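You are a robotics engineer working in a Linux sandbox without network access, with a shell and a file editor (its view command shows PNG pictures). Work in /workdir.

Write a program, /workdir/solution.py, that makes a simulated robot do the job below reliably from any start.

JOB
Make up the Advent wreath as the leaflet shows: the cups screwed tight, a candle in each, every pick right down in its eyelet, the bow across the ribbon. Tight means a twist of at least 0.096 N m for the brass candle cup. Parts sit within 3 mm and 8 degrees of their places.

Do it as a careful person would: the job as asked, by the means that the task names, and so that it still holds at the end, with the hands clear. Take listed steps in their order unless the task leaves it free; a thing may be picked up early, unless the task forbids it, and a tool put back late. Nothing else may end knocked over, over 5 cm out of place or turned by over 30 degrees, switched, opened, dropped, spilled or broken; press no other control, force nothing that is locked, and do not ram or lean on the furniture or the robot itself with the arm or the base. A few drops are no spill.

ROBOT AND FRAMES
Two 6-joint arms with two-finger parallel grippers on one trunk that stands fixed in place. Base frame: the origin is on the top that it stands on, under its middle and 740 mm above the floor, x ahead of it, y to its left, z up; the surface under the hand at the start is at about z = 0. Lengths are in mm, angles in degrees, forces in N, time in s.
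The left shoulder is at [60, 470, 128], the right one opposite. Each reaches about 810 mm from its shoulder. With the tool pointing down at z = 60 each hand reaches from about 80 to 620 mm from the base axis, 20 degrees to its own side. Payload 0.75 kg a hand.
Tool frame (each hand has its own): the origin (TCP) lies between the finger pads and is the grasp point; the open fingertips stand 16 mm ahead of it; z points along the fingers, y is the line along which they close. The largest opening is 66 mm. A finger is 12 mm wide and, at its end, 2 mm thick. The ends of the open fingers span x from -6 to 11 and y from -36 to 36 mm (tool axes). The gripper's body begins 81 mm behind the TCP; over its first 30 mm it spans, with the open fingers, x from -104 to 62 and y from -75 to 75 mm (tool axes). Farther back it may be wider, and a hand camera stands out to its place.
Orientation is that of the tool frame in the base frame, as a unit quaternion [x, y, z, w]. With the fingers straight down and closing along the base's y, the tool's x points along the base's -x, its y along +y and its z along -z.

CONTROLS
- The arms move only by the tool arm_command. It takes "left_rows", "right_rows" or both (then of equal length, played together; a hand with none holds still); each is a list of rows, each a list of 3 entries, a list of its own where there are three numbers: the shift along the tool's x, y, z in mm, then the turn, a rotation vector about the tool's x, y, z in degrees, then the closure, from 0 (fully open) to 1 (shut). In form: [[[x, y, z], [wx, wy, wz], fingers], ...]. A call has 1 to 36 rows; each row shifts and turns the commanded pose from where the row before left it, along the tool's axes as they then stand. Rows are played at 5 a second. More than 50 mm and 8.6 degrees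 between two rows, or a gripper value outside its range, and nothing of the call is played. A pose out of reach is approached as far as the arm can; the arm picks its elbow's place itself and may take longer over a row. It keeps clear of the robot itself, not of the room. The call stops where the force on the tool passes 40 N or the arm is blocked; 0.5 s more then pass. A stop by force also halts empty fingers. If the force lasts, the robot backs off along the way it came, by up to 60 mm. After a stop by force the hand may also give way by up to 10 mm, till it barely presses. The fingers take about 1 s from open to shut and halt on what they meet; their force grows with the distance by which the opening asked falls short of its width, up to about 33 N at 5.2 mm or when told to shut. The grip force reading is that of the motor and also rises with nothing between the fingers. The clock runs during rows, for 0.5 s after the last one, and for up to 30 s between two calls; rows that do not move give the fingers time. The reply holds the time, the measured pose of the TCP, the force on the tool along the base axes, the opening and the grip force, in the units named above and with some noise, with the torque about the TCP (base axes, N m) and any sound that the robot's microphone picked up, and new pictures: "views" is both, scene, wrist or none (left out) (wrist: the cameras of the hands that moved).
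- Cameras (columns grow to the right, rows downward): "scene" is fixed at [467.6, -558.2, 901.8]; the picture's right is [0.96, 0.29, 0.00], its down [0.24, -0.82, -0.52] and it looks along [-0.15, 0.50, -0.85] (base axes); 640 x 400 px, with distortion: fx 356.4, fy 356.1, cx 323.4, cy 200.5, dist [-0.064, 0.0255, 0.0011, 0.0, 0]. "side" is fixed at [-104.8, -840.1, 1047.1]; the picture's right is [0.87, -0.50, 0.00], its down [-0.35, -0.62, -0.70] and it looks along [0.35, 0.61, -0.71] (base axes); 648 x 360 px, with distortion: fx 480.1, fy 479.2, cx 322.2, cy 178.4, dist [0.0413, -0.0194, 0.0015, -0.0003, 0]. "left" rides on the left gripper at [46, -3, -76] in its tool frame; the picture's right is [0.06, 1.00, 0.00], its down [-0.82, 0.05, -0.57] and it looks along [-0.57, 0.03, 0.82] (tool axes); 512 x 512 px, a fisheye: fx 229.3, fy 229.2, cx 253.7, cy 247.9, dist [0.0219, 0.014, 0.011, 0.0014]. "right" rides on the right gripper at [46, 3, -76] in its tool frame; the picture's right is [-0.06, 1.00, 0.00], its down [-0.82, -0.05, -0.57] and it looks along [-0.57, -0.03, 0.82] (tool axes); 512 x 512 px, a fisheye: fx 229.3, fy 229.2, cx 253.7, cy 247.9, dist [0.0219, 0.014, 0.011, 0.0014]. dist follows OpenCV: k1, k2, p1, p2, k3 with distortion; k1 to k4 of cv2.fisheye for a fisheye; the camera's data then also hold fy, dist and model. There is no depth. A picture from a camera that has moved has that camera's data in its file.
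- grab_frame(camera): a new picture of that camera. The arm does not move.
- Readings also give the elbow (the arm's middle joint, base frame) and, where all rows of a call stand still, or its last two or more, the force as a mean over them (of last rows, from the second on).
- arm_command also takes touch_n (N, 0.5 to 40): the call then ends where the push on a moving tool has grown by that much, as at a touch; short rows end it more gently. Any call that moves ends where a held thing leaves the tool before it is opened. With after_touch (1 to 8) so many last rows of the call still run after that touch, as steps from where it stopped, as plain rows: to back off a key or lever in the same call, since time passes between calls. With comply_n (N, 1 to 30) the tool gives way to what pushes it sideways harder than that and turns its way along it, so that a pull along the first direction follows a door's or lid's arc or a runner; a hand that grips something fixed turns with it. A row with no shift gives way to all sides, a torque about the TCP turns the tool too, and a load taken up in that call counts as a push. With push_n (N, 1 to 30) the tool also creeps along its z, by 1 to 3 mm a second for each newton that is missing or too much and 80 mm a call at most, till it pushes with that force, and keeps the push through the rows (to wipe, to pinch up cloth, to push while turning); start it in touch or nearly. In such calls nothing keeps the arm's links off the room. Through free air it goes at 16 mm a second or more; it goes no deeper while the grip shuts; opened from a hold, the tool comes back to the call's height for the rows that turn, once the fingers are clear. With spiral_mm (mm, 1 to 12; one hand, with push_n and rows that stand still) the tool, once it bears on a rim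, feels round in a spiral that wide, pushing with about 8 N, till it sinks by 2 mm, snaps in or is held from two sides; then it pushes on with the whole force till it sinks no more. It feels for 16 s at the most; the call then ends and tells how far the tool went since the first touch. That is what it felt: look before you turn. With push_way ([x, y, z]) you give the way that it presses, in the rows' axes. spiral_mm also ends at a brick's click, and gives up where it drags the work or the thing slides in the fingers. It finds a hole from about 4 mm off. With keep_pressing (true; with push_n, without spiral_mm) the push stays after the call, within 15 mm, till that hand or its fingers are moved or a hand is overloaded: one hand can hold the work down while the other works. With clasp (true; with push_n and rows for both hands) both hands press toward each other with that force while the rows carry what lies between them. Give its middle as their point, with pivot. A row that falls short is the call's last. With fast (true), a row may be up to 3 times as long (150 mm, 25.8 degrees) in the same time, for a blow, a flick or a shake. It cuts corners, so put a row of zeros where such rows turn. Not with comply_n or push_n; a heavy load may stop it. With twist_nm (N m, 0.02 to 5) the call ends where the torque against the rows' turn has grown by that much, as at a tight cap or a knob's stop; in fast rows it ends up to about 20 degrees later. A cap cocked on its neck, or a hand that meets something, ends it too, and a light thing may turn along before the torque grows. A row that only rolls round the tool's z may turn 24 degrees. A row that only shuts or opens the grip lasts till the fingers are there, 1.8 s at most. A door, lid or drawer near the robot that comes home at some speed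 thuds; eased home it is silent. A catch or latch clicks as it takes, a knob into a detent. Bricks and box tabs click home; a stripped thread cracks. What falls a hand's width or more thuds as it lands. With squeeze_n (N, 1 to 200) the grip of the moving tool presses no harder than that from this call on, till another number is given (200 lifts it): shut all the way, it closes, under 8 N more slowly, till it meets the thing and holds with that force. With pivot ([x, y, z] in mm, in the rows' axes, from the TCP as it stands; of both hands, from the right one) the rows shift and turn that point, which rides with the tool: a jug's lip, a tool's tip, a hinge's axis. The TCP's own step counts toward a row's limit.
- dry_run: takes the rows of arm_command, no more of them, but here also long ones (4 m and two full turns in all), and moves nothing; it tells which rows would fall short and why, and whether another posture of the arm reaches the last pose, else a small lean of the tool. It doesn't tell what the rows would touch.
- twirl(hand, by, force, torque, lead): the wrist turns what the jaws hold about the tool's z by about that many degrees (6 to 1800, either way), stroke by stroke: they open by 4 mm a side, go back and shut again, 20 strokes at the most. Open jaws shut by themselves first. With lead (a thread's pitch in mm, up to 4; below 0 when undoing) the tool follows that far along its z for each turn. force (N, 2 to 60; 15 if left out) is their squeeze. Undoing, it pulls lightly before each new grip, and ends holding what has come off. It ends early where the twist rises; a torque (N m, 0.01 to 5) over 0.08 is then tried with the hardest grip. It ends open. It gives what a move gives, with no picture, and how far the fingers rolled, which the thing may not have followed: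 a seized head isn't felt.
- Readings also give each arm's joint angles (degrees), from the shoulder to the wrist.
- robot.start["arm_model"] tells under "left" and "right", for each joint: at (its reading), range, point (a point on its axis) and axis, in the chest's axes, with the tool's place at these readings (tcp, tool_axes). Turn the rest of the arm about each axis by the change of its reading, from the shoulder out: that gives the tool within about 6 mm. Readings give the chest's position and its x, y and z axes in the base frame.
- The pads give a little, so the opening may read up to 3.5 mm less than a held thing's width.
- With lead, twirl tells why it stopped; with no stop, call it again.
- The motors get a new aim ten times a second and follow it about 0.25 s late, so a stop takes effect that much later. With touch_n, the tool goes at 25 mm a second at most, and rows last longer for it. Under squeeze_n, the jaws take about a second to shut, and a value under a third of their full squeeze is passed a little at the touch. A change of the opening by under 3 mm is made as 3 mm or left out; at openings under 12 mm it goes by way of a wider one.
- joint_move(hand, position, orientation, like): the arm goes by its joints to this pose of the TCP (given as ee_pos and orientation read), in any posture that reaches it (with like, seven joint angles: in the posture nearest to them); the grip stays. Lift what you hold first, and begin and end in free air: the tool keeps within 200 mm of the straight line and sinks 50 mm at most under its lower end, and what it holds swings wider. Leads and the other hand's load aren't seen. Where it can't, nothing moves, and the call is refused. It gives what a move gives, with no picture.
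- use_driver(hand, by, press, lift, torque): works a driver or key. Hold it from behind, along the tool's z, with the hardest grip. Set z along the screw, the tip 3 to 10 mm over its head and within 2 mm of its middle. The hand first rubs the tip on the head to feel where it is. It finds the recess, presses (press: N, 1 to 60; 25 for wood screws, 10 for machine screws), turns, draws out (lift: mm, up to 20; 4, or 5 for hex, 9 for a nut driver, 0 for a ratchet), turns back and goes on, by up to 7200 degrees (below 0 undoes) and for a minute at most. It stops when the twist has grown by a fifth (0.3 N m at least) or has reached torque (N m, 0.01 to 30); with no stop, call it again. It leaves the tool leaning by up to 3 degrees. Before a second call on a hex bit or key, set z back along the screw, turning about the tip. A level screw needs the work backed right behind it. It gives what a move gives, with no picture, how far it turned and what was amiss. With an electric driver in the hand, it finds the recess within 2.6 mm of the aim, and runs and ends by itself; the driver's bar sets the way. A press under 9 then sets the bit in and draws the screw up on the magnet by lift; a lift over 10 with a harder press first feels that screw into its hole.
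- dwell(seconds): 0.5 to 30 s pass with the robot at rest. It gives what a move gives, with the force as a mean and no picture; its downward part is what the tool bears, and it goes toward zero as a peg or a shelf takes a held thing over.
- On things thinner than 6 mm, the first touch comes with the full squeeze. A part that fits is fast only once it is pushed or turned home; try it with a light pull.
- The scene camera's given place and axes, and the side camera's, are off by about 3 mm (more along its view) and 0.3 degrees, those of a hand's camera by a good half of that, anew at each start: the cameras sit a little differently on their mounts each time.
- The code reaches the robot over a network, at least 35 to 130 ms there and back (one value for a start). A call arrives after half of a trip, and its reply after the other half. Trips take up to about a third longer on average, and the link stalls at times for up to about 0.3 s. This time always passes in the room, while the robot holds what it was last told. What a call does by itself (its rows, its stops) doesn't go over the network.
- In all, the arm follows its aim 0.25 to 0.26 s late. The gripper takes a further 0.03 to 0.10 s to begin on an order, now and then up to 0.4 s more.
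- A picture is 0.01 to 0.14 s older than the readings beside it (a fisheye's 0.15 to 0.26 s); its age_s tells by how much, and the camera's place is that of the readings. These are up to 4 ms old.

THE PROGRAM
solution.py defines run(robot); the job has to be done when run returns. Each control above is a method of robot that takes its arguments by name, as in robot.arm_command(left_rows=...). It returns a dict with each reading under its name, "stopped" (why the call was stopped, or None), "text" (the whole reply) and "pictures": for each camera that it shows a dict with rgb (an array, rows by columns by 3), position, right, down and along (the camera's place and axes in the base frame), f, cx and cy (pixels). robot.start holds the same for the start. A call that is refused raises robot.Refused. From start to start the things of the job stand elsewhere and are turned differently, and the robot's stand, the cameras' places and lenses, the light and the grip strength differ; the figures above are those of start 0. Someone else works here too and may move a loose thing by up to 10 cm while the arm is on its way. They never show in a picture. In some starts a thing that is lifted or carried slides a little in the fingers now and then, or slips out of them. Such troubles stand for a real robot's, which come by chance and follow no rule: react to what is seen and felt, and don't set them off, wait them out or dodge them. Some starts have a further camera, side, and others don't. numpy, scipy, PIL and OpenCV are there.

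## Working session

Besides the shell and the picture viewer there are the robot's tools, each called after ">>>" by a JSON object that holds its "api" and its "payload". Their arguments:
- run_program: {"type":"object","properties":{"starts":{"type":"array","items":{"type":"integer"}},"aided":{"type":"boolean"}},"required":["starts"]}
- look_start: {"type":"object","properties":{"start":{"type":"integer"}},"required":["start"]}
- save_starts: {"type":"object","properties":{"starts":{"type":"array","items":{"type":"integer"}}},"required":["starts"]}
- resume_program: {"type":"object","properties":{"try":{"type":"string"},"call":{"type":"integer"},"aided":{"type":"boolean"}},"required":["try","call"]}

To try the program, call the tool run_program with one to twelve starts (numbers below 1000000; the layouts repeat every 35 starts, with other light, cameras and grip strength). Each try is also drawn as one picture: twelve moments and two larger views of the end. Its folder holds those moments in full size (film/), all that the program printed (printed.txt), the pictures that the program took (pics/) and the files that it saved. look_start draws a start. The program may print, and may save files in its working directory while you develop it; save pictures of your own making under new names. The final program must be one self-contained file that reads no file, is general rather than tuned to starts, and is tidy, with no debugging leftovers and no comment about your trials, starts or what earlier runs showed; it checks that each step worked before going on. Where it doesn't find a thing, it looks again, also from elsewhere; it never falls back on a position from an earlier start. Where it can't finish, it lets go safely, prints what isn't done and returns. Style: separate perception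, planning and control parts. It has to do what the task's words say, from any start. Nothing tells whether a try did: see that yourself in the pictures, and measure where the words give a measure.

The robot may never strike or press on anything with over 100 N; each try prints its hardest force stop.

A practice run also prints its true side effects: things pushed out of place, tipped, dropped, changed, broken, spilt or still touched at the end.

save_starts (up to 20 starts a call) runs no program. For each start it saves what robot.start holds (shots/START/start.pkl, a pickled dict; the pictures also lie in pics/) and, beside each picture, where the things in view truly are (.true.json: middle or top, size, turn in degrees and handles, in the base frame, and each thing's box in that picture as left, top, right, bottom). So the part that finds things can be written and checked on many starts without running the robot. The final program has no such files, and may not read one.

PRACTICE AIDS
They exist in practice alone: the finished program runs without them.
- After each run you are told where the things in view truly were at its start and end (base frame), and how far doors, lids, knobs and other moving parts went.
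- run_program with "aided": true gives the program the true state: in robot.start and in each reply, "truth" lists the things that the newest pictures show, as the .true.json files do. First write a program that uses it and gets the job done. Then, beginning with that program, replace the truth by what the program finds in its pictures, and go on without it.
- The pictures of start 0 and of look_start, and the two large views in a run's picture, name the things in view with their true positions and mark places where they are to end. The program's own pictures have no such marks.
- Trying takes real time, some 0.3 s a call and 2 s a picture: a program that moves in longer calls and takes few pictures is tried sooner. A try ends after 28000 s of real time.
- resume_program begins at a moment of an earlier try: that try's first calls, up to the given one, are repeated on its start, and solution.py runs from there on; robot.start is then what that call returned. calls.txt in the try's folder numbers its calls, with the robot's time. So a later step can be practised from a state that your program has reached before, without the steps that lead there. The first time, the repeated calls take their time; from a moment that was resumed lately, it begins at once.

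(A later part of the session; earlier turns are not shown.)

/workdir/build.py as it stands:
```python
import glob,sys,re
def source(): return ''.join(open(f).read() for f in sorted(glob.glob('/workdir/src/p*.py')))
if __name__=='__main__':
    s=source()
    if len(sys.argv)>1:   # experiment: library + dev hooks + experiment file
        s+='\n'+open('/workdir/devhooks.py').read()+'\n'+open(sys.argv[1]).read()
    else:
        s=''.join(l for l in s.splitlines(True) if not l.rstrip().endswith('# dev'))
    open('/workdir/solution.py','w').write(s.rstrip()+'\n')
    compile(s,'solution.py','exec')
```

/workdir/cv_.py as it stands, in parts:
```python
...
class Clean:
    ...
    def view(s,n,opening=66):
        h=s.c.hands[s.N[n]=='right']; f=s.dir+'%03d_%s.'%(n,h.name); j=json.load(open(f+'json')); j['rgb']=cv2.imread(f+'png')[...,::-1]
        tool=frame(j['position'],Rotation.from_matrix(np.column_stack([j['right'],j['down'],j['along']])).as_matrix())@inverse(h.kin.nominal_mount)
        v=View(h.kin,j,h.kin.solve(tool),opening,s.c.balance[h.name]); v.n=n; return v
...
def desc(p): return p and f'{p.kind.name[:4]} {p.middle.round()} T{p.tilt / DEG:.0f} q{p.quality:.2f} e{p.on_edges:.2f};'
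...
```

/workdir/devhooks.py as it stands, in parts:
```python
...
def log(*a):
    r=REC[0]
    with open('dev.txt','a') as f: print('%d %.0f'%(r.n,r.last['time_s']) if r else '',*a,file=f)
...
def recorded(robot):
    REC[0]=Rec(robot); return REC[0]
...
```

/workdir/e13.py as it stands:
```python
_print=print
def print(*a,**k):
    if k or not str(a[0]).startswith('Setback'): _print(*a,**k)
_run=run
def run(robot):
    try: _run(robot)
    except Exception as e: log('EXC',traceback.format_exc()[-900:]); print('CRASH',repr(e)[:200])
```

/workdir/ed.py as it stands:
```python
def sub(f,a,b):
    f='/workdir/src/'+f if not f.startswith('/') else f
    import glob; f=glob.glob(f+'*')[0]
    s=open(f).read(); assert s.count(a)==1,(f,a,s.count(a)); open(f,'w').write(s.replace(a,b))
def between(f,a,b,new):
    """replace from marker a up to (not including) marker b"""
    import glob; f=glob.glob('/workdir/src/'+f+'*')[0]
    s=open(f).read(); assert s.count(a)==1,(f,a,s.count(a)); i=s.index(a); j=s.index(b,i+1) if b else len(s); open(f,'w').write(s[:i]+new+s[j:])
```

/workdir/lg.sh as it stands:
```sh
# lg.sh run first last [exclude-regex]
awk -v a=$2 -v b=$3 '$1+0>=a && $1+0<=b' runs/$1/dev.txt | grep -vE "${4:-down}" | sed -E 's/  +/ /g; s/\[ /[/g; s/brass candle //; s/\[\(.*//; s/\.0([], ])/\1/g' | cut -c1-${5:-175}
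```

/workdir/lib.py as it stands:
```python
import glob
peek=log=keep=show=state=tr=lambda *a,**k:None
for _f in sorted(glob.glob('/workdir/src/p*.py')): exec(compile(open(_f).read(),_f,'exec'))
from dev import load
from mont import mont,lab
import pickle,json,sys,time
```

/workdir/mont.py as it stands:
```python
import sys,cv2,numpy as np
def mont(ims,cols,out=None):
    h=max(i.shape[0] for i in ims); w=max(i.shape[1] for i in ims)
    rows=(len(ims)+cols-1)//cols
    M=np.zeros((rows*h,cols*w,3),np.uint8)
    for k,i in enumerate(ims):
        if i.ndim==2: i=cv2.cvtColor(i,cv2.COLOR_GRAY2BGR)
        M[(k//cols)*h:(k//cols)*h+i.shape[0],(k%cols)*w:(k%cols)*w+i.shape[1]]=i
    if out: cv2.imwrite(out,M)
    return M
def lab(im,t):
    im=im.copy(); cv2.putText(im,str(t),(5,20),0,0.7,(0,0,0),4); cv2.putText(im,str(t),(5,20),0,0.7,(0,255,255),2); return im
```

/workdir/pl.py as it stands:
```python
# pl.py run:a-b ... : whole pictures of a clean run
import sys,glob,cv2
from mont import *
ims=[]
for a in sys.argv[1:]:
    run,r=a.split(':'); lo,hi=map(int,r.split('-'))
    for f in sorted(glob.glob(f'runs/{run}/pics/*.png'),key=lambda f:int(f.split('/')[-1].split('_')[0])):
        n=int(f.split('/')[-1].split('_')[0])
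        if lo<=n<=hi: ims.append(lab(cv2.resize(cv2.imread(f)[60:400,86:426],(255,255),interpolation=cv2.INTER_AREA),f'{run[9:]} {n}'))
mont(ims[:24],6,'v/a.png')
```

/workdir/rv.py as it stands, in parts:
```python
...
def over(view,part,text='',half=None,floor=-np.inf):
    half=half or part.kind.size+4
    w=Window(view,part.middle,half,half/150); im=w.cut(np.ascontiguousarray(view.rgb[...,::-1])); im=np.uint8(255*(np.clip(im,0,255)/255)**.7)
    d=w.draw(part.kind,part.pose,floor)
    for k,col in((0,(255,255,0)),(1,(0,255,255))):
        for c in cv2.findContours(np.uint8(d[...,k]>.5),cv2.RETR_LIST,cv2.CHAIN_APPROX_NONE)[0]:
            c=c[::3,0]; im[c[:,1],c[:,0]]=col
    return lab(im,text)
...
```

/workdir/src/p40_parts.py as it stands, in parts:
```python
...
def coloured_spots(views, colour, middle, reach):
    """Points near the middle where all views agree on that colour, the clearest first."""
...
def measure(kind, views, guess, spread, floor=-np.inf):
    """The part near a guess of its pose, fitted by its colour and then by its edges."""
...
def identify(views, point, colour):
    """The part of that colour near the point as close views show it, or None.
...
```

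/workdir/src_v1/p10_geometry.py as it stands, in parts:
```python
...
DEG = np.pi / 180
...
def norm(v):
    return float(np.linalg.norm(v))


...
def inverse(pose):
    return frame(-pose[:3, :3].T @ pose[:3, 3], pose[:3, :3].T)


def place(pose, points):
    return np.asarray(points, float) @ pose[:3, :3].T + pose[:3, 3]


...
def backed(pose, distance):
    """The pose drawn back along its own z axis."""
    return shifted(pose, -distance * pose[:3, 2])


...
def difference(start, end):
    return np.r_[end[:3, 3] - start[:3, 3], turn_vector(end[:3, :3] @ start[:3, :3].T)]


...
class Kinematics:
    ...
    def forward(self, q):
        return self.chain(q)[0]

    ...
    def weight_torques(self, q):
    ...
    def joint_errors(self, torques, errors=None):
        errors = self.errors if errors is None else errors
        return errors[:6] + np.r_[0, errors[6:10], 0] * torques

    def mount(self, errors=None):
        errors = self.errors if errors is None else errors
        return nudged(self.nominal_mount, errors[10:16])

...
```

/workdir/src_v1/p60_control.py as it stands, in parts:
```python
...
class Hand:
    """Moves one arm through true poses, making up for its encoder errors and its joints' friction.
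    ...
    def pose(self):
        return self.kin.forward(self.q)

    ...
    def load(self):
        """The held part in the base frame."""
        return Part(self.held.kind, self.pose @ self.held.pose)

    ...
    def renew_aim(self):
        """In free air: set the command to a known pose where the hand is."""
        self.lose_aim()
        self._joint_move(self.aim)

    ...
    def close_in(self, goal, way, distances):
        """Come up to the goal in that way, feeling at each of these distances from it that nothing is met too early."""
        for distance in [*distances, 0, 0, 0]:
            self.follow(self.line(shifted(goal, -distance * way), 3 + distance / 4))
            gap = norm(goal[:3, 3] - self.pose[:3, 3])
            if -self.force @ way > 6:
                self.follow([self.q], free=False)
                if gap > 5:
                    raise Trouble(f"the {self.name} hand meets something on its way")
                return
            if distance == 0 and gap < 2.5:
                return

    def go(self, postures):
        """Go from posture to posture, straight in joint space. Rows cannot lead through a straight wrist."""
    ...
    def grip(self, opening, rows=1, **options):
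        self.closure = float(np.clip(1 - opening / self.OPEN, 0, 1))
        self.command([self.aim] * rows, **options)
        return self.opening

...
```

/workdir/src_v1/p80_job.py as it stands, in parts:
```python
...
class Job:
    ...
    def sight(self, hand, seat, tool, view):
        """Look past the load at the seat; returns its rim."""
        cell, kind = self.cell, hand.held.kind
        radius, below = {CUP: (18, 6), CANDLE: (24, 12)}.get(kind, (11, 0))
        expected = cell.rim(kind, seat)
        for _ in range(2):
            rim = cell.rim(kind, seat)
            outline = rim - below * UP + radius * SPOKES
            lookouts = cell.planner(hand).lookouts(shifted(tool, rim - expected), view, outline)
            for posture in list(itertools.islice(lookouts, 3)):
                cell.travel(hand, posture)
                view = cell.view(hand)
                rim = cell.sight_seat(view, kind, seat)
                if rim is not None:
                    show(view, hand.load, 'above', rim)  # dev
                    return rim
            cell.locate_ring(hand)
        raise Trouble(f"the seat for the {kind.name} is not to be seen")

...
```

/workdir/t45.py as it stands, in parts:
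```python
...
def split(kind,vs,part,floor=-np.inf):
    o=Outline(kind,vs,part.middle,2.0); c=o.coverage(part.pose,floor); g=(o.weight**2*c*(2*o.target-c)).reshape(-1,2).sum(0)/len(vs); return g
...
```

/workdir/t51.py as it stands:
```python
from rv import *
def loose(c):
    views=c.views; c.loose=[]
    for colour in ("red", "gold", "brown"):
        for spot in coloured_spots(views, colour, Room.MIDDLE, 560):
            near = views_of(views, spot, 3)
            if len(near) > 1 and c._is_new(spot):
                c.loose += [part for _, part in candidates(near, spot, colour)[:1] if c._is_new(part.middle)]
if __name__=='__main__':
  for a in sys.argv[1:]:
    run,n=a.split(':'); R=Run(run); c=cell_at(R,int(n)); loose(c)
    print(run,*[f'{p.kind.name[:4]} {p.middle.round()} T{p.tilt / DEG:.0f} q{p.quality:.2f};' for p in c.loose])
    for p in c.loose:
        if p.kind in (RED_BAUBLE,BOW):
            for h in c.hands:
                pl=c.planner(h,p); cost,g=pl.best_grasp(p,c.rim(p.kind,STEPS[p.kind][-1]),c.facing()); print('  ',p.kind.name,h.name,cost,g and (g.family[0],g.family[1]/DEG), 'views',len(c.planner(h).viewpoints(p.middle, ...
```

View /workdir/v/a.png

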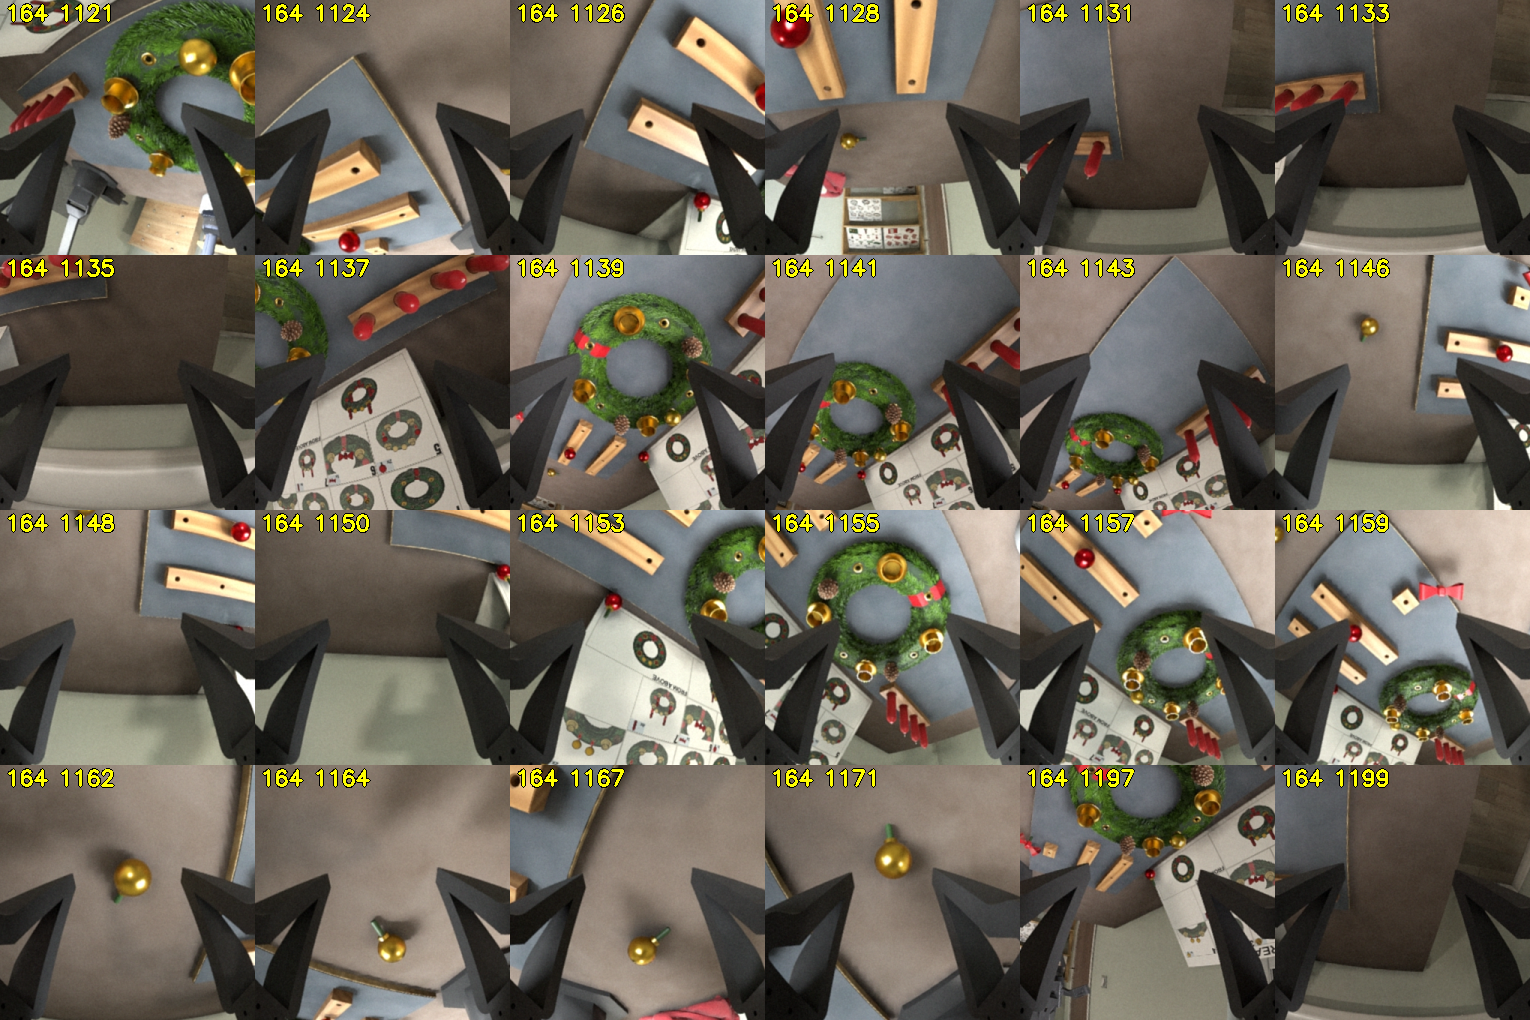

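```bash
cd /workdir && cat > /tmp/e.py <<'EOF'
from ed import *
sub('p60','''            if -self.force @ way > 6:
''','''            log('     down in', distance, difference(goal, self.pose)[:3], 'q', self.reading / DEG, 'lead', (self.aim - self.reading) / DEG, self.lead[:, 0] / DEG, 'F', self.force)  # dev
            if -self.force @ way > 6:
''')
sub('p80','''        for _ in range(2):
            rim = cell.rim(kind, seat)
''','''        for count in (3, 6):
            rim = cell.rim(kind, seat)
''')
sub('p80','itertools.islice(lookouts, 3)','itertools.islice(lookouts, count)')
EOF
PYTHONPATH=. python /tmp/e.py; python build.py e13.py
```

```text
(no output)
```

>>> {"api": "run_program", "payload": {"starts": [160,164,174], "aided": true}}

```text
start 160: the program ran to its end; ended at 2387 s after 1456 calls; force stops 0; side effects: none; picture: runs/028_start160/film.png
truly, at the start (base frame, mm): fir ring middle [385.0, -64.0, 32.0], turned -89.0 degrees; advent candle middle [464.0, 118.0, 63.0], turned -89.0 degrees; advent candle middle [463.0, 178.0, 63.0], turned -89.0 degrees; advent candle middle [462.0, 238.0, 63.0], turned -89.0 degrees; advent candle middle [460.0, 298.0, 63.0], turned -89.0 degrees; red bauble pick middle [451.0, -252.0, 40.0], turned -89.0 degrees; pine cone pick middle [453.0, -332.0, 45.0], turned -89.0 degrees; gold bauble pick middle [454.0, -412.0, 40.0], turned -89.0 degrees; gold bauble pick middle [361.0, -254.0, 40.0], turned -89.0 degrees; red bauble pick middle [363.0, -334.0, 40.0], turned -89.0 degrees; pine cone pick middle [364.0, -414.0, 45.0], turned -89.0 degrees; stiff bow pick middle [191.0, -354.0, 18.0], turned -171.0 degrees; brass candle cup middle [355.0, 115.0, 28.0], turned 9.0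 degrees; brass candle cup middle [407.0, 272.0, 28.0], turned 45.0 degrees; brass candle cup middle [300.0, 178.0, 28.0], turned 176.0 degrees; brass candle cup middle [224.0, 308.0, 28.0], turned 2.0 degrees
truly, at the end (base frame, mm): fir ring middle [383.0, -69.0, 32.0], turned -95.0 degrees; advent candle middle [307.0, -129.0, 107.0], turned -147.0 degrees; advent candle middle [441.0, -142.0, 107.0], turned 141.0 degrees; advent candle middle [454.0, -9.0, 107.0], turned -129.0 degrees; advent candle middle [320.0, 4.0, 107.0], turned -122.0 degrees; red bauble pick middle [347.0, -158.0, 52.0], turned -60.0 degrees; pine cone pick middle [396.0, -163.0, 57.0], turned -63.0 degrees; gold bauble pick middle [474.0, -53.0, 52.0], turned -29.0 degrees; gold bauble pick middle [469.0, -102.0, 52.0], turned -92.0 degrees; red bauble pick middle [365.0, 25.0, 52.0], turned -62.0 degrees; pine cone pick middle [414.0, 20.0, 57.0], turned -58.0 degrees; stiff bow pick middle [286.0, -60.0, 44.0], turned -96.0 degrees; brass candle cup middle [307.0, -130.0, 60.0], turned -21.0 degrees; brass candle cup middle [454.0, -9.0, 60.0], turned 3.0 degrees; brass candle cup middle [441.0, -142.0, 60.0], turned 156.0 degrees; brass candle cup middle [320.0, 4.0, 60.0], turned -19.0 degrees
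The wreath is made up.

start 164: the program ran to its end; ended at 2557 s after 1645 calls; force stops 0; side effects: none; picture: runs/028_start164/film.png
truly, at the start (base frame, mm): fir ring middle [344.0, -10.0, 32.0], turned -91.0 degrees; advent candle middle [430.0, 169.0, 63.0], turned -91.0 degrees; advent candle middle [431.0, 229.0, 63.0], turned -91.0 degrees; advent candle middle [432.0, 289.0, 63.0], turned -91.0 degrees; advent candle middle [433.0, 349.0, 63.0], turned -91.0 degrees; red bauble pick middle [425.0, -208.0, 39.0], turned 32.0 degrees; pine cone pick middle [402.0, -281.0, 45.0], turned -91.0 degrees; gold bauble pick middle [383.0, -381.0, 39.0], turned -144.0 degrees; gold bauble pick middle [314.0, -199.0, 40.0], turned -91.0 degrees; red bauble pick middle [312.0, -279.0, 40.0], turned -91.0 degrees; pine cone pick middle [286.0, -339.0, 43.0], turned 166.0 degrees; stiff bow pick middle [163.0, -239.0, 30.0], turned 142.0 degrees; brass candle cup middle [355.0, 182.0, 28.0], turned 144.0 degrees; brass candle cup middle [335.0, 325.0, 28.0], turned -87.0 degrees; brass candle cup middle [149.0, 212.0, 20.0], turned 63.0 degrees; brass candle cup middle [201.0, 305.0, 28.0], turned -102.0 degrees
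truly, at the end (base frame, mm): fir ring middle [339.0, -16.0, 32.0], turned -91.0 degrees; advent candle middle [268.0, -82.0, 107.0], turned -130.0 degrees; advent candle middle [271.0, 53.0, 107.0], turned -112.0 degrees; advent candle middle [403.0, -84.0, 107.0], turned -136.0 degrees; advent candle middle [405.0, 50.0, 107.0], turned -107.0 degrees; red bauble pick middle [311.0, -107.0, 52.0], turned 117.0 degrees; pine cone pick middle [360.0, -108.0, 57.0], turned -63.0 degrees; gold bauble pick middle [429.0, 8.0, 52.0], turned 46.0 degrees; gold bauble pick middle [428.0, -42.0, 52.0], turned -105.0 degrees; red bauble pick middle [314.0, 76.0, 52.0], turned -62.0 degrees; pine cone pick middle [363.0, 76.0, 57.0], turned -156.0 degrees; stiff bow pick middle [242.0, -14.0, 44.0], turned 88.0 degrees; brass candle cup middle [269.0, -82.0, 60.0], turned 102.0 degrees; brass candle cup middle [405.0, 50.0, 60.0], turned -109.0 degrees; brass candle cup middle [403.0, -84.0, 60.0], turned 128.0 degrees; brass candle cup middle [271.0, 53.0, 60.0], turned -106.0 degrees
The wreath is made up.

start 174: the program ran to its end; ended at 2213 s after 1433 calls; force stops 0; side effects: none; picture: runs/028_start174/film.png
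truly, at the start (base frame, mm): fir ring middle [369.0, -59.0, 32.0], turned -93.0 degrees; advent candle middle [462.0, 116.0, 63.0], turned -93.0 degrees; advent candle middle [465.0, 176.0, 63.0], turned -93.0 degrees; advent candle middle [469.0, 236.0, 63.0], turned -93.0 degrees; advent candle middle [472.0, 296.0, 63.0], turned -93.0 degrees; red bauble pick middle [445.0, -276.0, 38.0], turned 114.0 degrees; pine cone pick middle [417.0, -332.0, 45.0], turned -93.0 degrees; gold bauble pick middle [413.0, -412.0, 40.0], turned -93.0 degrees; gold bauble pick middle [332.0, -247.0, 40.0], turned -93.0 degrees; red bauble pick middle [327.0, -327.0, 40.0], turned -93.0 degrees; pine cone pick middle [358.0, -384.0, 43.0], turned -153.0 degrees; stiff bow pick middle [238.0, -323.0, 32.0], turned 178.0 degrees; brass candle cup middle [400.0, 129.0, 28.0], turned -69.0 degrees; brass candle cup middle [355.0, 208.0, 28.0], turned -14.0 degrees; brass candle cup middle [255.0, 174.0, 28.0], turned -147.0 degrees; brass candle cup middle [209.0, 281.0, 28.0], turned -137.0 degrees
truly, at the end (base frame, mm): fir ring middle [371.0, -57.0, 32.0], turned -95.0 degrees; advent candle middle [296.0, -118.0, 107.0], turned -158.0 degrees; advent candle middle [430.0, -129.0, 107.0], turned 150.0 degrees; advent candle middle [441.0, 4.0, 107.0], turned -130.0 degrees; advent candle middle [307.0, 16.0, 107.0], turned -138.0 degrees; red bauble pick middle [337.0, -147.0, 52.0], turned 144.0 degrees; pine cone pick middle [386.0, -150.0, 57.0], turned -82.0 degrees; gold bauble pick middle [463.0, -40.0, 52.0], turned -20.0 degrees; gold bauble pick middle [458.0, -89.0, 52.0], turned -96.0 degrees; red bauble pick middle [352.0, 36.0, 52.0], turned -94.0 degrees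; pine cone pick middle [401.0, 33.0, 57.0], turned -140.0 degrees; stiff bow pick middle [274.0, -49.0, 44.0], turned 86.0 degrees; brass candle cup middle [296.0, -118.0, 60.0], turned -115.0 degrees; brass candle cup middle [441.0, 5.0, 60.0], turned -45.0 degrees; brass candle cup middle [430.0, -129.0, 60.0], turned -166.0 degrees; brass candle cup middle [307.0, 16.0, 60.0], turned -154.0 degrees
The wreath is made up.
```

```bash
cd /workdir && cp solution_v1.py solution.py; grep -H TROUBLE runs/028*/dev.txt | cut -c6-150; grep -H "screw " runs/028*/dev.txt | cut -c6-80; grep -hE "^[0-9]+ [0-9]+ +at " runs/028*/dev.txt runs/025*/dev.txt | tr -d '[]' | awk '{d=sqrt($4*$4+$5*$5+$6*$6); n++; if(d>2.5) print} END{print n}' | head -30; for s in 160 164 174; do awk '/down in 0/{c++; if(c==2) printf "%s ", $1; next} {c=0}' runs/028_start$s/dev.txt; echo; done
```

```text
028_start160/dev.txt:446 774 TROUBLE the left arm stopped in row 4 (left hand): the held thing left the tool; the commanded pose is now the measu
028_start160/dev.txt:109 201 screw right lean 0 span 300
028_start160/dev.txt:275 459 screw right lean 0 span 300
028_start160/dev.txt:534 932 screw right lean 34 span 140
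028_start160/dev.txt:741 1241 screw left lean 0 span 300
028_start164/dev.txt:111 210 screw right lean 0 span 300
028_start164/dev.txt:278 472 screw right lean 0 span 300
028_start164/dev.txt:496 783 screw left lean 0 span 300
028_start164/dev.txt:662 1038 screw left lean 0 span 300
028_start174/dev.txt:112 198 screw right lean 0 span 300
028_start174/dev.txt:286 461 screw right lean 0 span 300
028_start174/dev.txt:451 705 screw left lean 18 span 120
028_start174/dev.txt:670 1015 screw left lean 0 span 300
653 1114    at -2.5 -0.6 -2.4
465 764    at -2.2 -0.4 -2.3
1184 1867    at 0.4 0.2 4.8
1039 1707    at  0.5 -1.6  4.2
1247 2049    at  0.6 -0.   2.6
640 1057    at  0.3 -1.1  2.3
438
310 443 613 652 674 
343 
249 350 380 521 556 736 
```

```bash
cd /workdir && sh lg.sh 028_start160 575 680 'TRUE|twist|cup cup| at |closed' 190; echo; sh lg.sh 028_start174 500 560 'TRUE|twist|cup cup| at |closed' 190; sh lg.sh 028_start160 436 447 'TRUE'
```

```text
575 997 down in 7 [-0.8 -0.8 4.2] q [38.1 52.8 39.1 36.7 83.6 -81.6] lead [-0.1 -0.5 -1.2 0.2 0. 0. ] [0.1 0.1 -0.7 -0.4 0.1 0.2] F [-3.9 -3.3 0.2]
576 998 down in 0 [0.7 -0. 0.2] q [38.1 53.2 39. 36.7 83.1 -81.6] lead [0.1 -0.7 -0.6 0.2 -0.3 -0.5] [0.1 -0.1 -0.3 -0.4 -0.1 -0.2] F [-3.9 -3.1 -0.9]
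593 1024 down in 7 [0.9 0.9 6.9] q [38.1 53.7 36.9 36.7 84. -80.7] lead [0.1 -0.7 -0.3 0.1 -0.1 0.4] [0.1 -0.1 -0.1 -0.5 0. 0.1] F [-0.6 0. 0.7]
594 1026 down in 0 [0.8 0.2 1.8] q [38.1 53.7 37.8 36.6 83.3 -81. ] lead [0.1 -2.6 0.3 0.2 -0.5 -0.3] [0.1 -0.2 0.5 -0.5 -0.3 0. ] F [5.8 5.2 -0.3]
611 1052 down in 7 [0.5 0. 6.5] q [38.1 53.2 37.8 36.4 83.7 -80.9] lead [-0.2 -0.5 -0.1 0.7 -0.4 -0.1] [0. 0. 0. -0. -0.2 0.1] F [0.2 -0.4 1.9]
612 1053 down in 0 [-0.5 0.8 3.2] q [38.1 53.2 38.5 36.9 83.1 -80.9] lead [0.1 -2.4 0.6 0.4 -1. -0.5] [0. -0. 0.7 -0.3 -0.7 -0.2] F [-1.5 0. -1.1]
613 1054 down in 0 [0.2 0.9 -2.8] q [38.1 53.1 40. 36.8 81.6 -81.9] lead [0. -2.3 -0.3 0.4 -0. -0.1] [0. 0.1 0. -0.3 0.1 0.1] F [4.8 4.8 -0.8]
614 1055 down in 0 [-0.4 0.5 0.5] q [38.1 53.2 39.1 36.8 82.6 -81.4] lead [-0.2 -0.5 -0.9 0.3 0. 0.3] [0. 0. 0.1 -0.3 0. 0. ] F [-3. -2.9 0.6]
632 1082 down in 7 [0.5 0.5 8.2] q [38. 53.3 37.4 36.5 83.8 -80.4] lead [0. -0.6 0.2 0.6 -0.3 -0.6] [0. -0.1 0.2 -0.1 -0. -0.3] F [0.5 0.3 0.7]
633 1083 down in 0 [-1.2 -0.4 -0.2] q [38. 52.9 40. 37. 82.2 -81.9] lead [-0.1 -2.1 -0.7 0.3 -0. -0.2] [0.1 0.2 -0.5 -0.4 0.1 0. ] F [3.6 3. -1.5]
650 1109 down in 7 [-0.2 0.4 6.7] q [38.1 52.6 39.2 36.7 82.7 -80.8] lead [0. -2. -0.9 0.4 0.2 -0.3] [0. 0.4 -0.8 -0.3 0.5 -0. ] F [6.3 5.4 -0.5]
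651 1111 down in 0 [-1.4 -0.5 -5.9] q [38.1 53.2 40.3 36.8 82. -81.6] lead [-0.2 -0.6 -1.1 0.2 0.1 0.1] [-0. -0. -0.9 -0.3 0.3 0.3] F [-4.7 -4.1 -0.3]
652 1112 down in 0 [3.1 2.9 10.2] q [38.1 52.2 39.3 36.8 81.5 -81.2] lead [-0. -1.8 -1.2 0.3 0.5 -0.1] [-0. 0.4 -0.2 -0.3 0.7 0.3] F [5.1 4.8 -0.2]
653 1114 down in 0 [-2.5 -0.6 -2.4] q [38. 52.9 40.5 37.1 82.2 -81.1] lead [-0. -0.3 -0.8 0. 0.3 0.2] [-0. 0.3 -0.5 -0.3 0.3 0.3] F [-4.1 -2.3 2.4]
672 1141 down in 7 [1.7 1. 8.7] q [37.8 52.6 39. 36.8 83.1 -80.9] lead [-0.1 -2.4 0.8 0.5 -0.7 -0.5] [0.1 -0. 0.7 -0.2 -0.4 -0.2] F [4.3 4.1 -0.1]
673 1142 down in 0 [-0.4 -0.7 -3.7] q [37.8 52. 42.5 37. 80.8 -82.2] lead [0.3 -2.3 -0.2 0.2 -0.1 -0.1] [0.1 0. -0. -0.2 0.1 0.1] F [5.1 4.1 -0.1]
674 1144 down in 0 [-0.4 0.3 1.2] q [37.8 51.9 41.8 37.2 81.3 -82.2] lead [0.3 -0.4 -1.4 0.2 0.2 0.1] [0.1 0.1 -0.2 -0.2 0.1 0.1] F [-1.1 -2.4 -0.3]

503 782 down in 7 [0.3 0.5 5.8] q [55.3 48.9 41.7 -12.4 81.4 64.5] lead [0.3 -2.6 0.3 -0.2 -0.5 0.2] [0. -0.3 0.6 0.1 -0.3 -0. ] F [3.4 -6.1 -0.3]
504 784 down in 0 [-0.9 0.3 -1.1] q [55.4 48.8 43. -12.4 80.2 64.5] lead [0.3 -1.7 -0. -0.3 -0.4 -0. ] [-0. -0.3 0.3 0.1 -0.1 -0. ] F [2.6 -3.2 0.3]
519 805 down in 7 [1.4 0.4 5.9] q [55.2 49.5 40.4 -12.5 82.3 64.7] lead [-0.3 -1. 0.3 -0.2 -0.5 0.5] [-0. -0.4 0.4 0.1 -0.1 0.2] F [0. -0.8 1.7]
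520 807 down in 0 [0.1 -1.6 3.2] q [55.4 49.3 41.5 -12.5 81.1 65.7] lead [0.1 -2.8 1.1 -0.2 -0.9 0.1] [-0.1 -0.5 1.2 0.1 -0.5 -0.1] F [3.9 -5.9 0.6]
521 808 down in 0 [-1.4 0.6 0.2] q [55.4 48.9 42.8 -12.5 80.7 65.8] lead [-0.4 -2.6 0.6 -0.2 -0.8 -0.2] [-0.1 -0.3 0.8 0.1 -0.5 -0.1] F [0.3 -1.7 -0.9]
538 831 down in 7 [-0.3 -0.4 4.6] q [55.3 49.4 40.9 -12.5 81.8 65.2] lead [-0.1 -0.8 0.1 -0.2 -0.4 0.1] [-0.1 -0.3 0.3 0.1 -0.1 -0.2] F [-0.6 0.4 1.3]
539 832 down in 0 [-0.5 -0.4 0.7] q [55.3 49. 42.5 -12.5 80.3 65.2] lead [-0.1 -2.3 -0.3 -0.2 -0. -0.2] [-0.1 -0. -0.1 0.1 0.2 -0.2] F [5.1 -5.5 0. ]
554 854 down in 7 [-1.6 1. 1.1] q [55.4 50.4 39.7 -12.5 82.7 64.6] lead [-0.5 -1. -0.2 -0.2 -0.6 -0.1] [-0.2 -0.3 0. 0. -0.2 -0. ] F [-3.7 5.6 -0.2]
555 855 down in 0 [1.3 -1.3 4.4] q [55.2 49.8 40.4 -12.5 81.1 64.8] lead [-0.4 -2.5 0.4 -0.3 -0.6 0.4] [-0.2 -0.2 0.5 0. -0.3 0.1] F [4.4 -4.4 1.7]
556 857 down in 0 [0.5 -0.3 0.4] q [55.2 49.9 40.9 -12.5 81. 64.9] lead [-0.2 -0.9 0.4 -0.3 -0.3 0. ] [-0.2 -0.3 0.6 0. -0.3 0.1] F [0.3 0.3 0.9]
437 761 hover cup [339.6 276.4 25.9] T0 q0.91
438 762 down in 27 [-6.7 8.7 25.4] q [29.1 -10.2 137. 14.2 32.1 -33.4] lead [0.6 -0.1 0. -0.1 -0.5 0.3] [0.3 0. 0.2 -0.3 0. 0.3] F [0.5 0.1 1.7]
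439 763 down in 16 [-3.9 4.9 14.9] q [29.7 -7.9 137.2 14.5 29.5 -33.5] lead [0.5 -0.1 -0. 0.3 -0.2 -0.4] [0.2 0.1 0.1 0.1 0.2 -0. ] F [1.8 0.9 1.5]
440 764 down in 10 [-3.5 3.8 7.9] q [29.9 -6.6 137.2 14.7 28.6 -33.9] lead [0.4 -0.2 -0.5 0.9 -0.4 -0.7] [0.1 -0. 0.1 0.6 0.1 -0.4] F [-1.7 1.7 -0.2]
441 766 down in 5 [-0.4 -0.5 6.1] q [30. -5.6 137. 16.7 27.4 -35.3] lead [0.1 -0.1 -0.6 -0.1 -0.3 -0. ] [0.1 0. 0.3 -0.1 0.1 0.2] F [-1.6 0.5 0.4]
442 767 down in 0 [-1.5 1.7 -2.1] q [30. -4.5 137.4 16.2 26.6 -35.2] lead [0.5 -0.2 -0.2 0.1 -0.5 0.1] [0.3 -0.1 0. 0. -0. 0.2] F [-1.4 0.4 0.5]
443 768 down in 0 [1.2 -0.4 1.5] q [30.1 -4.8 137. 16.2 26.3 -35. ] lead [0.5 -0.9 -0.8 0.1 -0.3 -0. ] [0.3 0.1 0.1 0. 0.1 0.2] F [0.3 0.2 -1.8]
443 768 at [1.2 -0.4 1.5]
444 770 closed l [338.9 278.1 49.7] F [0.2 0.1 -0.5] op 27.5 21.8 
446 774 TROUBLE the left arm stopped in row 4 (left hand): the held thing left the tool; the commanded pose is now the measured one
```

```bash
cd /workdir && cat > /tmp/e.py <<'EOF'
from ed import *
sub('p60','for distance in [*distances, 0, 0, 0]:','for distance in [*distances] + 5 * [0]:')
EOF
PYTHONPATH=. python /tmp/e.py; ls runs/026_start164/pics | sort -n | awk -F_ '$1>1020 && $1<1122 || $1>1160 && $1<1290' | grep png | sed 's/.png//; s/_left/l/; s/_right/r/' | tr '\n' ' '; sed -n '1100,1128p;1168,1188p' runs/026_start164/calls.txt | awk '{printf "%s:%s%s ", $1,$2, substr($4,1,1)}'; python pl.py 026_start164:1085-1120 026_start164:1162-1196 026_start164:1230-1290
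```

```text
1037l 1039l 1042l 1048r 1050r 1053r 1056r 1066r 1068r 1081r 1083r 1117r 1119r 1121r 1162r 1164r 1167r 1171r 1197l 1199l 1201l 1203l 1205l 1207l 1209l 1211l 1214r 1216r 1218r 1220r 1222r 1224r 1226r 1229r 1231r 1235r 1239r 1258l 1260l 1262l 1264l 1266l 1268l 1270l 1272l 1275r 1277r 1279r 1281r 1283r 1285r 1287r 1100:1735.6a 1101:1736.4a 1102:1744.2a 1103:1746.4a 1104:1747.2a 1105:1749.9a 1106:1757.8a 1107:1761.2a 1108:1762.0a 1109:1763.2a 1110:1764.5a 1111:1765.3a 1112:1766.3a 1113:1767.7a 1114:1768.9a 1115:1770.3a 1116:1772.5a 1117:1773.3j 1118:1774.3a 1119:1775.3a 1120:1776.1a 1121:1777.0j 1122:1778.2a 1123:1779.0j 1124:1780.0a 1125:1781.0a 1126:1781.8a 1127:1782.6j 1128:1783.6a 1168:1875.8a 1169:1878.1a 1170:1878.9a 1171:1881.4a 1172:1889.3a 1173:1896.7a 1174:1897.5a 1175:1898.3a 1176:1899.3a 1177:1900.4a 1178:1901.4a 1179:1902.6a 1180:1903.8a 1181:1905.0a 1182:1907.6a 1183:1908.4j 1184:1909.5a 1185:1910.5a 1186:1911.2a 1187:1912.1j 1188:1913.1a 
```

View /workdir/v/a.png

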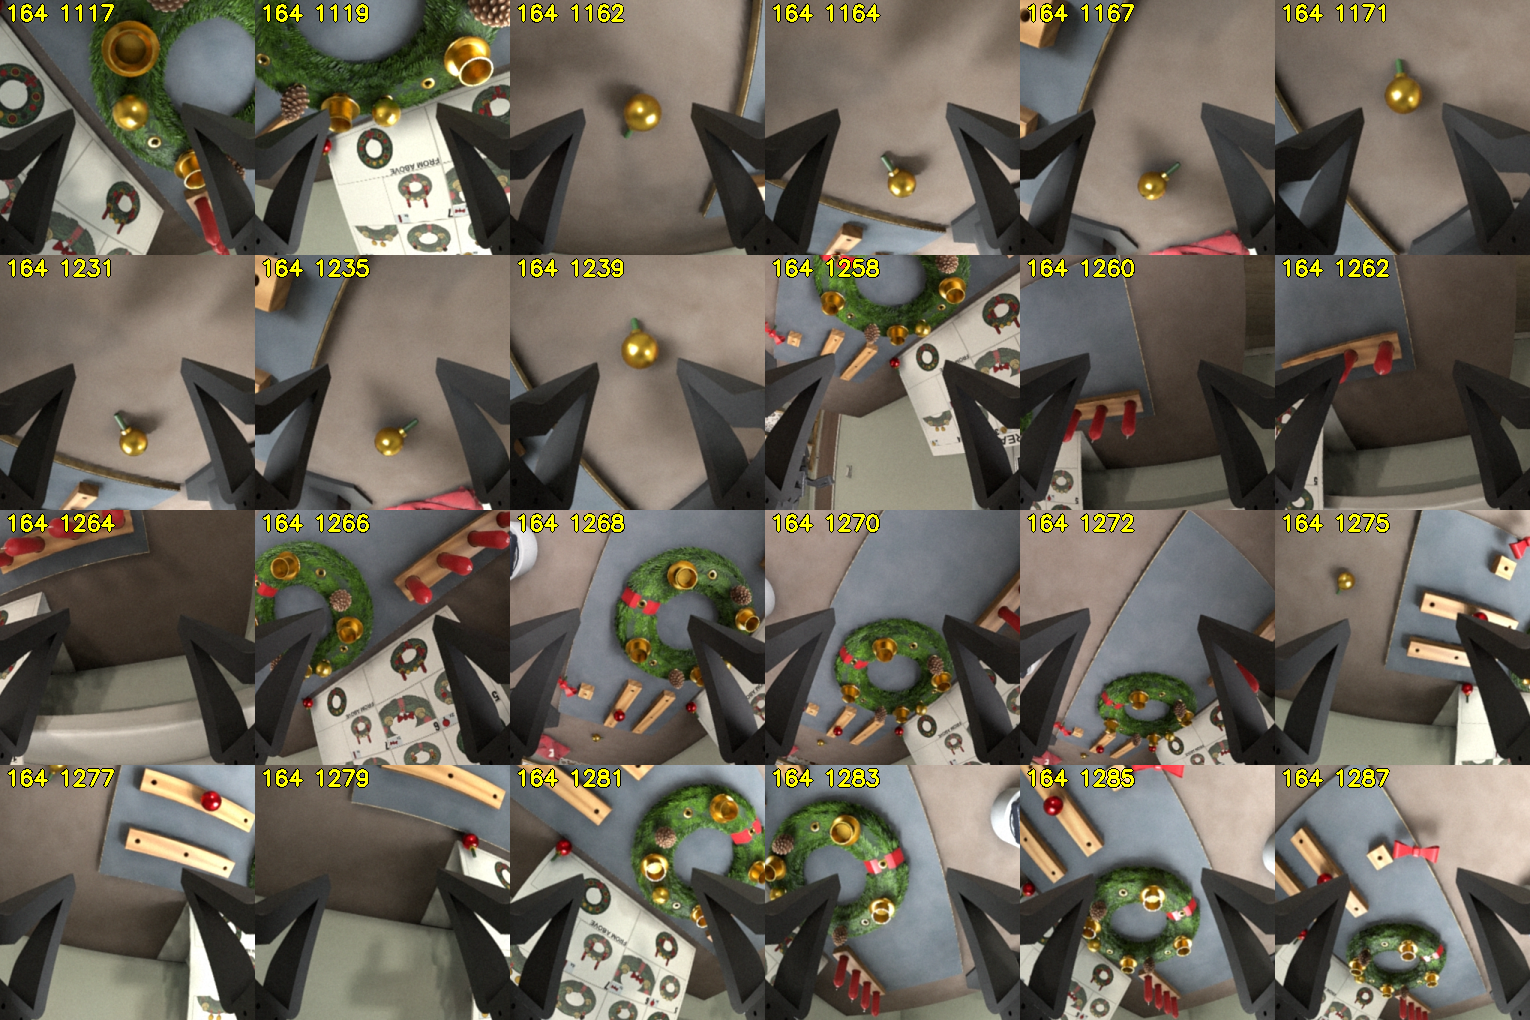

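```bash
cd /workdir && ls runs/026_start164/pics | sort -n | awk -F_ '$1>1287 && $1<1330' | grep png | sed 's/.png//; s/_left/l/; s/_right/r/' | tr '\n' ' '; cat > t62.py <<'EOF'
from cv_ import *
C=Clean('026_start164'); c=C.c; print(c.ring)
ims=[]
for ns,h in (((1162,1164,1167),1171),((1229,1231,1235),1239),([n for n in C.order if n>1287][:3],[n for n in C.order if n>1287][3])):
    V=[C.view(n) for n in ns]
    sp=coloured_spots(V,'gold',np.array([300.,-480]),100); 
    p=identify(V,sp[0],'gold'); print(desc(p),p.pose[:3,2],[ (v.pose[:3,3].round(),norm(v.pose[:3,3]-p.middle).round()) for v in V])
    v=C.view(h,48); s=measure(p.kind,[v],p.pose,np.r_[2,2,2,np.full(3,.8*DEG)]); s2=measure(p.kind,[v],p.pose,np.r_[20,20,20,np.full(3,.8*DEG)])
    tool=v.pose@inverse(v.kin.mount())
    print('  hover',desc(s),desc(s2),'in tool',place(inverse(tool),s.middle),place(inverse(tool),s2.middle),'z',tool[:3,2],v.reading/DEG)
    for w in V: print('    single',measure(p.kind,[w],p.pose,np.r_[20,20,20,np.full(3,.8*DEG)]).middle,w.reading/DEG)
    ims+=[over(w,p,str(w.n)) for w in V]+[over(v,s,str(h))]
mont([cv2.resize(i,(220,220)) for i in ims],4,'v/a.png')
EOF
timeout 500 python t62.py 2>&1 | cut -c1-220
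```

```text
1291r 1293r 1296r 1300r 1312r 1314r [339.6  -6.4   3.1]
Traceback (most recent call last):
  File "/workdir/t62.py", line 7, in <module>
    p=identify(V,sp[0],'gold'); print(desc(p),p.pose[:3,2],[ (v.pose[:3,3].round(),norm(v.pose[:3,3]-p.middle).round()) for v in V])
                                                                                   ^^^^^^^^^^^^^^^^^^^^^^^^^^^^^^^^^
AttributeError: 'float' object has no attribute 'round'
```

View /workdir/v/a.png

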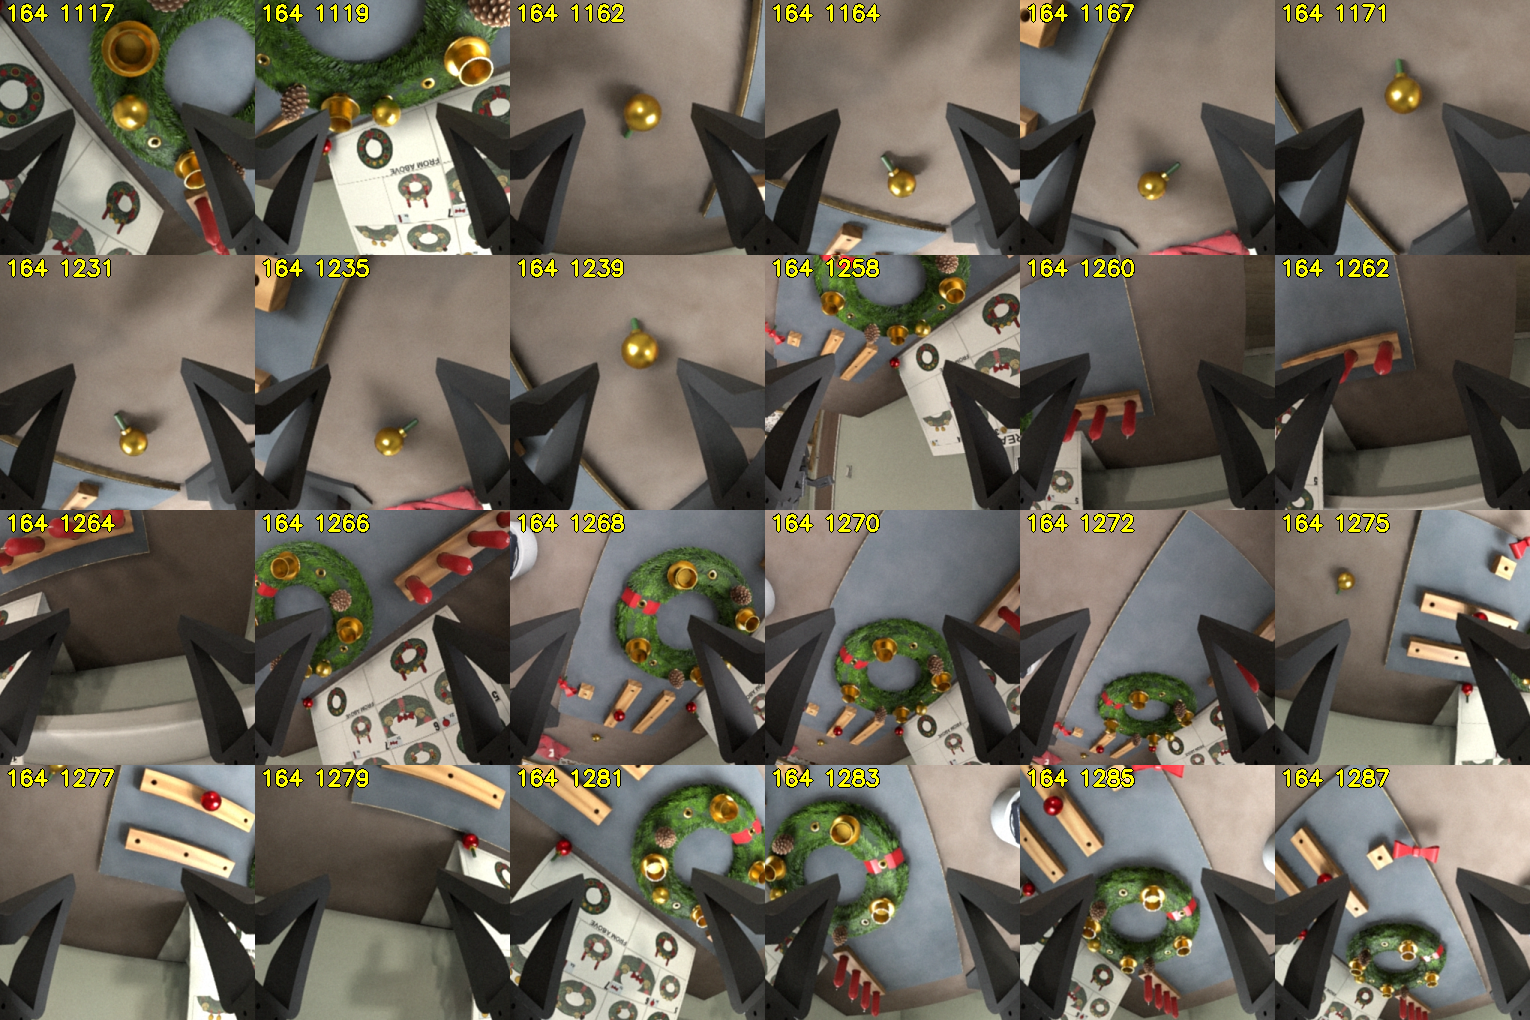

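```bash
cd /workdir && sed -i 's/norm(v.pose\[:3,3\]-p.middle).round()/round(norm(v.pose[:3,3]-p.middle))/' t62.py && timeout 500 python t62.py 2>&1 | cut -c1-260
```

```text
[339.6  -6.4   3.1]
gold [ 296. -496.   15.] T69 q0.85 e0.43; [-0.8  0.5  0.4] [(array([ 238., -498.,  138.]), 136), (array([ 367., -614.,  134.]), 181), (array([ 414., -429.,  132.]), 179)]
  hover gold [ 296. -497.   14.] T69 q0.87 e0.37; gold [ 296. -497.   13.] T69 q0.88 e0.36; in tool [-0.   0.6 54.2] [-0.2  0.6 54.7] z [ 0.3 -0.3 -0.9] [  22.7  -22.7  151.9  -40.7   47.5 -103. ]
    single [ 296.5 -496.2   14.5] [ -6.6 -13.8 139.3  -3.8  55.4  -4.8]
    single [ 282.7 -473.1   -5.8] [ -18.5   -0.   125.3   -4.    55.5 -135.9]
    single [ 293.1 -496.8   14.2] [  4.4   1.7 123.7  -4.   54.7 156.5]
gold [ 302. -498.   15.] T69 q0.85 e0.43; [-0.7  0.6  0.4] [(array([ 240., -498.,  140.]), 139), (array([ 372., -620.,  132.]), 182), (array([ 420., -430.,  130.]), 178)]
  hover gold [ 303. -499.   13.] T69 q0.87 e0.38; gold [ 304. -500.    6.] T69 q0.91 e0.28; in tool [-0.2  1.6 54.3] [-3.1  0.7 61.5] z [ 0.4 -0.4 -0.8] [ 31.6 -19.8 155.2 -54.7  49.1 -78.4]
    single [ 303.1 -498.5   14.5] [ -6.5 -13.8 138.8  -3.9  55.6  -4.7]
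    single [ 288.3 -473.2   -6.1] [ -19.3    1.5  124.    -4.    55.2 -137.2]
    single [ 299.5 -499.2   14.7] [  4.2   2.9 122.4  -4.1  55.  156.7]
gold [ 302. -498.   15.] T69 q0.85 e0.43; [-0.7  0.6  0.4] [(array([ 249., -500.,  144.]), 139), (array([ 366., -615.,  136.]), 179), (array([ 423., -429.,  133.]), 182)]
  hover gold [ 302. -498.   15.] T69 q0.86 e0.45; gold [ 302. -498.   14.] T69 q0.87 e0.45; in tool [ 0.8 -0.5 52.5] [ 0.8 -0.5 52.7] z [ 0.4 -0.  -0.9] [  -7.3  -28.9  153.4   -1.    35.  -143.1]
    single [ 302.5 -498.5   14.6] [ -6.5 -12.4 136.7  -4.   56.4  -5.1]
    single [ 290.4 -474.    -7.5] [ -18.7   -0.3  125.1   -4.2   56.  -136. ]
    single [ 300.5 -498.7   15.3] [  4.3   3.2 121.4  -3.9  56.1 156.3]
```

```bash
cd /workdir && grep -n "def margin" -A4 src/p10_geometry.py; grep -n "limits" src/p10_geometry.py; python - <<'EOF'
from cv_ import *
C=Clean('026_start164'); pickle.dump(C.c.hands[1].kin.errors,open('/workdir/cache/e164.pkl','wb')); print(C.c.hands[1].kin.limits/DEG)
print([j['range'] for j in C.c.robot.start['arm_model']['right']['joints']] if 'joints' in C.c.robot.start['arm_model']['right'] else C.c.robot.start['arm_model']['right'].keys())
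EOF
cat > e15.py <<'EOF'
def run(robot):
    robot=recorded(robot); h=Hand(robot,'right'); h.kin.errors=pickle.load(open('/workdir/cache/e164.pkl','rb'))
    h.renew_aim(); h.go([h.rest_posture]); h.grip(48)
    call=h._call
    def c2(*a,**k):
        call(*a,**k); t=' | '.join(l for l in h.reply['text'].split('\n') if not l.startswith(('left','right','chest','time_s')))
        if len(t)>45: log('TEXT',t[:300])
    h._call=c2
    for r in ([22.7,-22.7,151.9,-40.7,47.5,-103],[31.6,-19.8,155.2,-54.7,49.1,-78.4]):
        r=np.array(r)*DEG; q=r+h.kin.joint_errors(h.kin.weight_torques(r))
        h.go([q]); log('hover',h.reading/DEG,h.pose[:3,3])
        tool=backed(h.kin.forward(q),-45)
        try: h.close_in(tool,tool[:3,2],(27,16,10,5))
        except Trouble as t: log(t)
        h.go([q,h.rest_posture])
EOF
python build.py e15.py
```

```text
214:    def margin(self, q):
215-        """Smallest distance of a joint from its limits, from a straight elbow or from a straight wrist."""
216-        return min(np.min(q - self.limits[:, 0]), np.min(self.limits[:, 1] - q), q[2] - 22 * DEG, abs(q[4]) - 12 * DEG)
217-
218-
138:        self.limits = np.radians(model["range"])[self.JOINTS]
212:        return q if np.all((q > self.limits[:, 0]) & (q < self.limits[:, 1])) else None
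215:        """Smallest distance of a joint from its limits, from a straight elbow or from a straight wrist."""
216:        return min(np.min(q - self.limits[:, 0]), np.min(self.limits[:, 1] - q), q[2] - 22 * DEG, abs(q[4]) - 12 * DEG)
[[-175.  175.]
 [-104.   70.]
 [   2.  178.]
 [-175.  175.]
 [-105.  126.]
 [-175.  175.]]
dict_keys(['at', 'range', 'point', 'axis', 'slides', 'tcp', 'tool_axes'])
```

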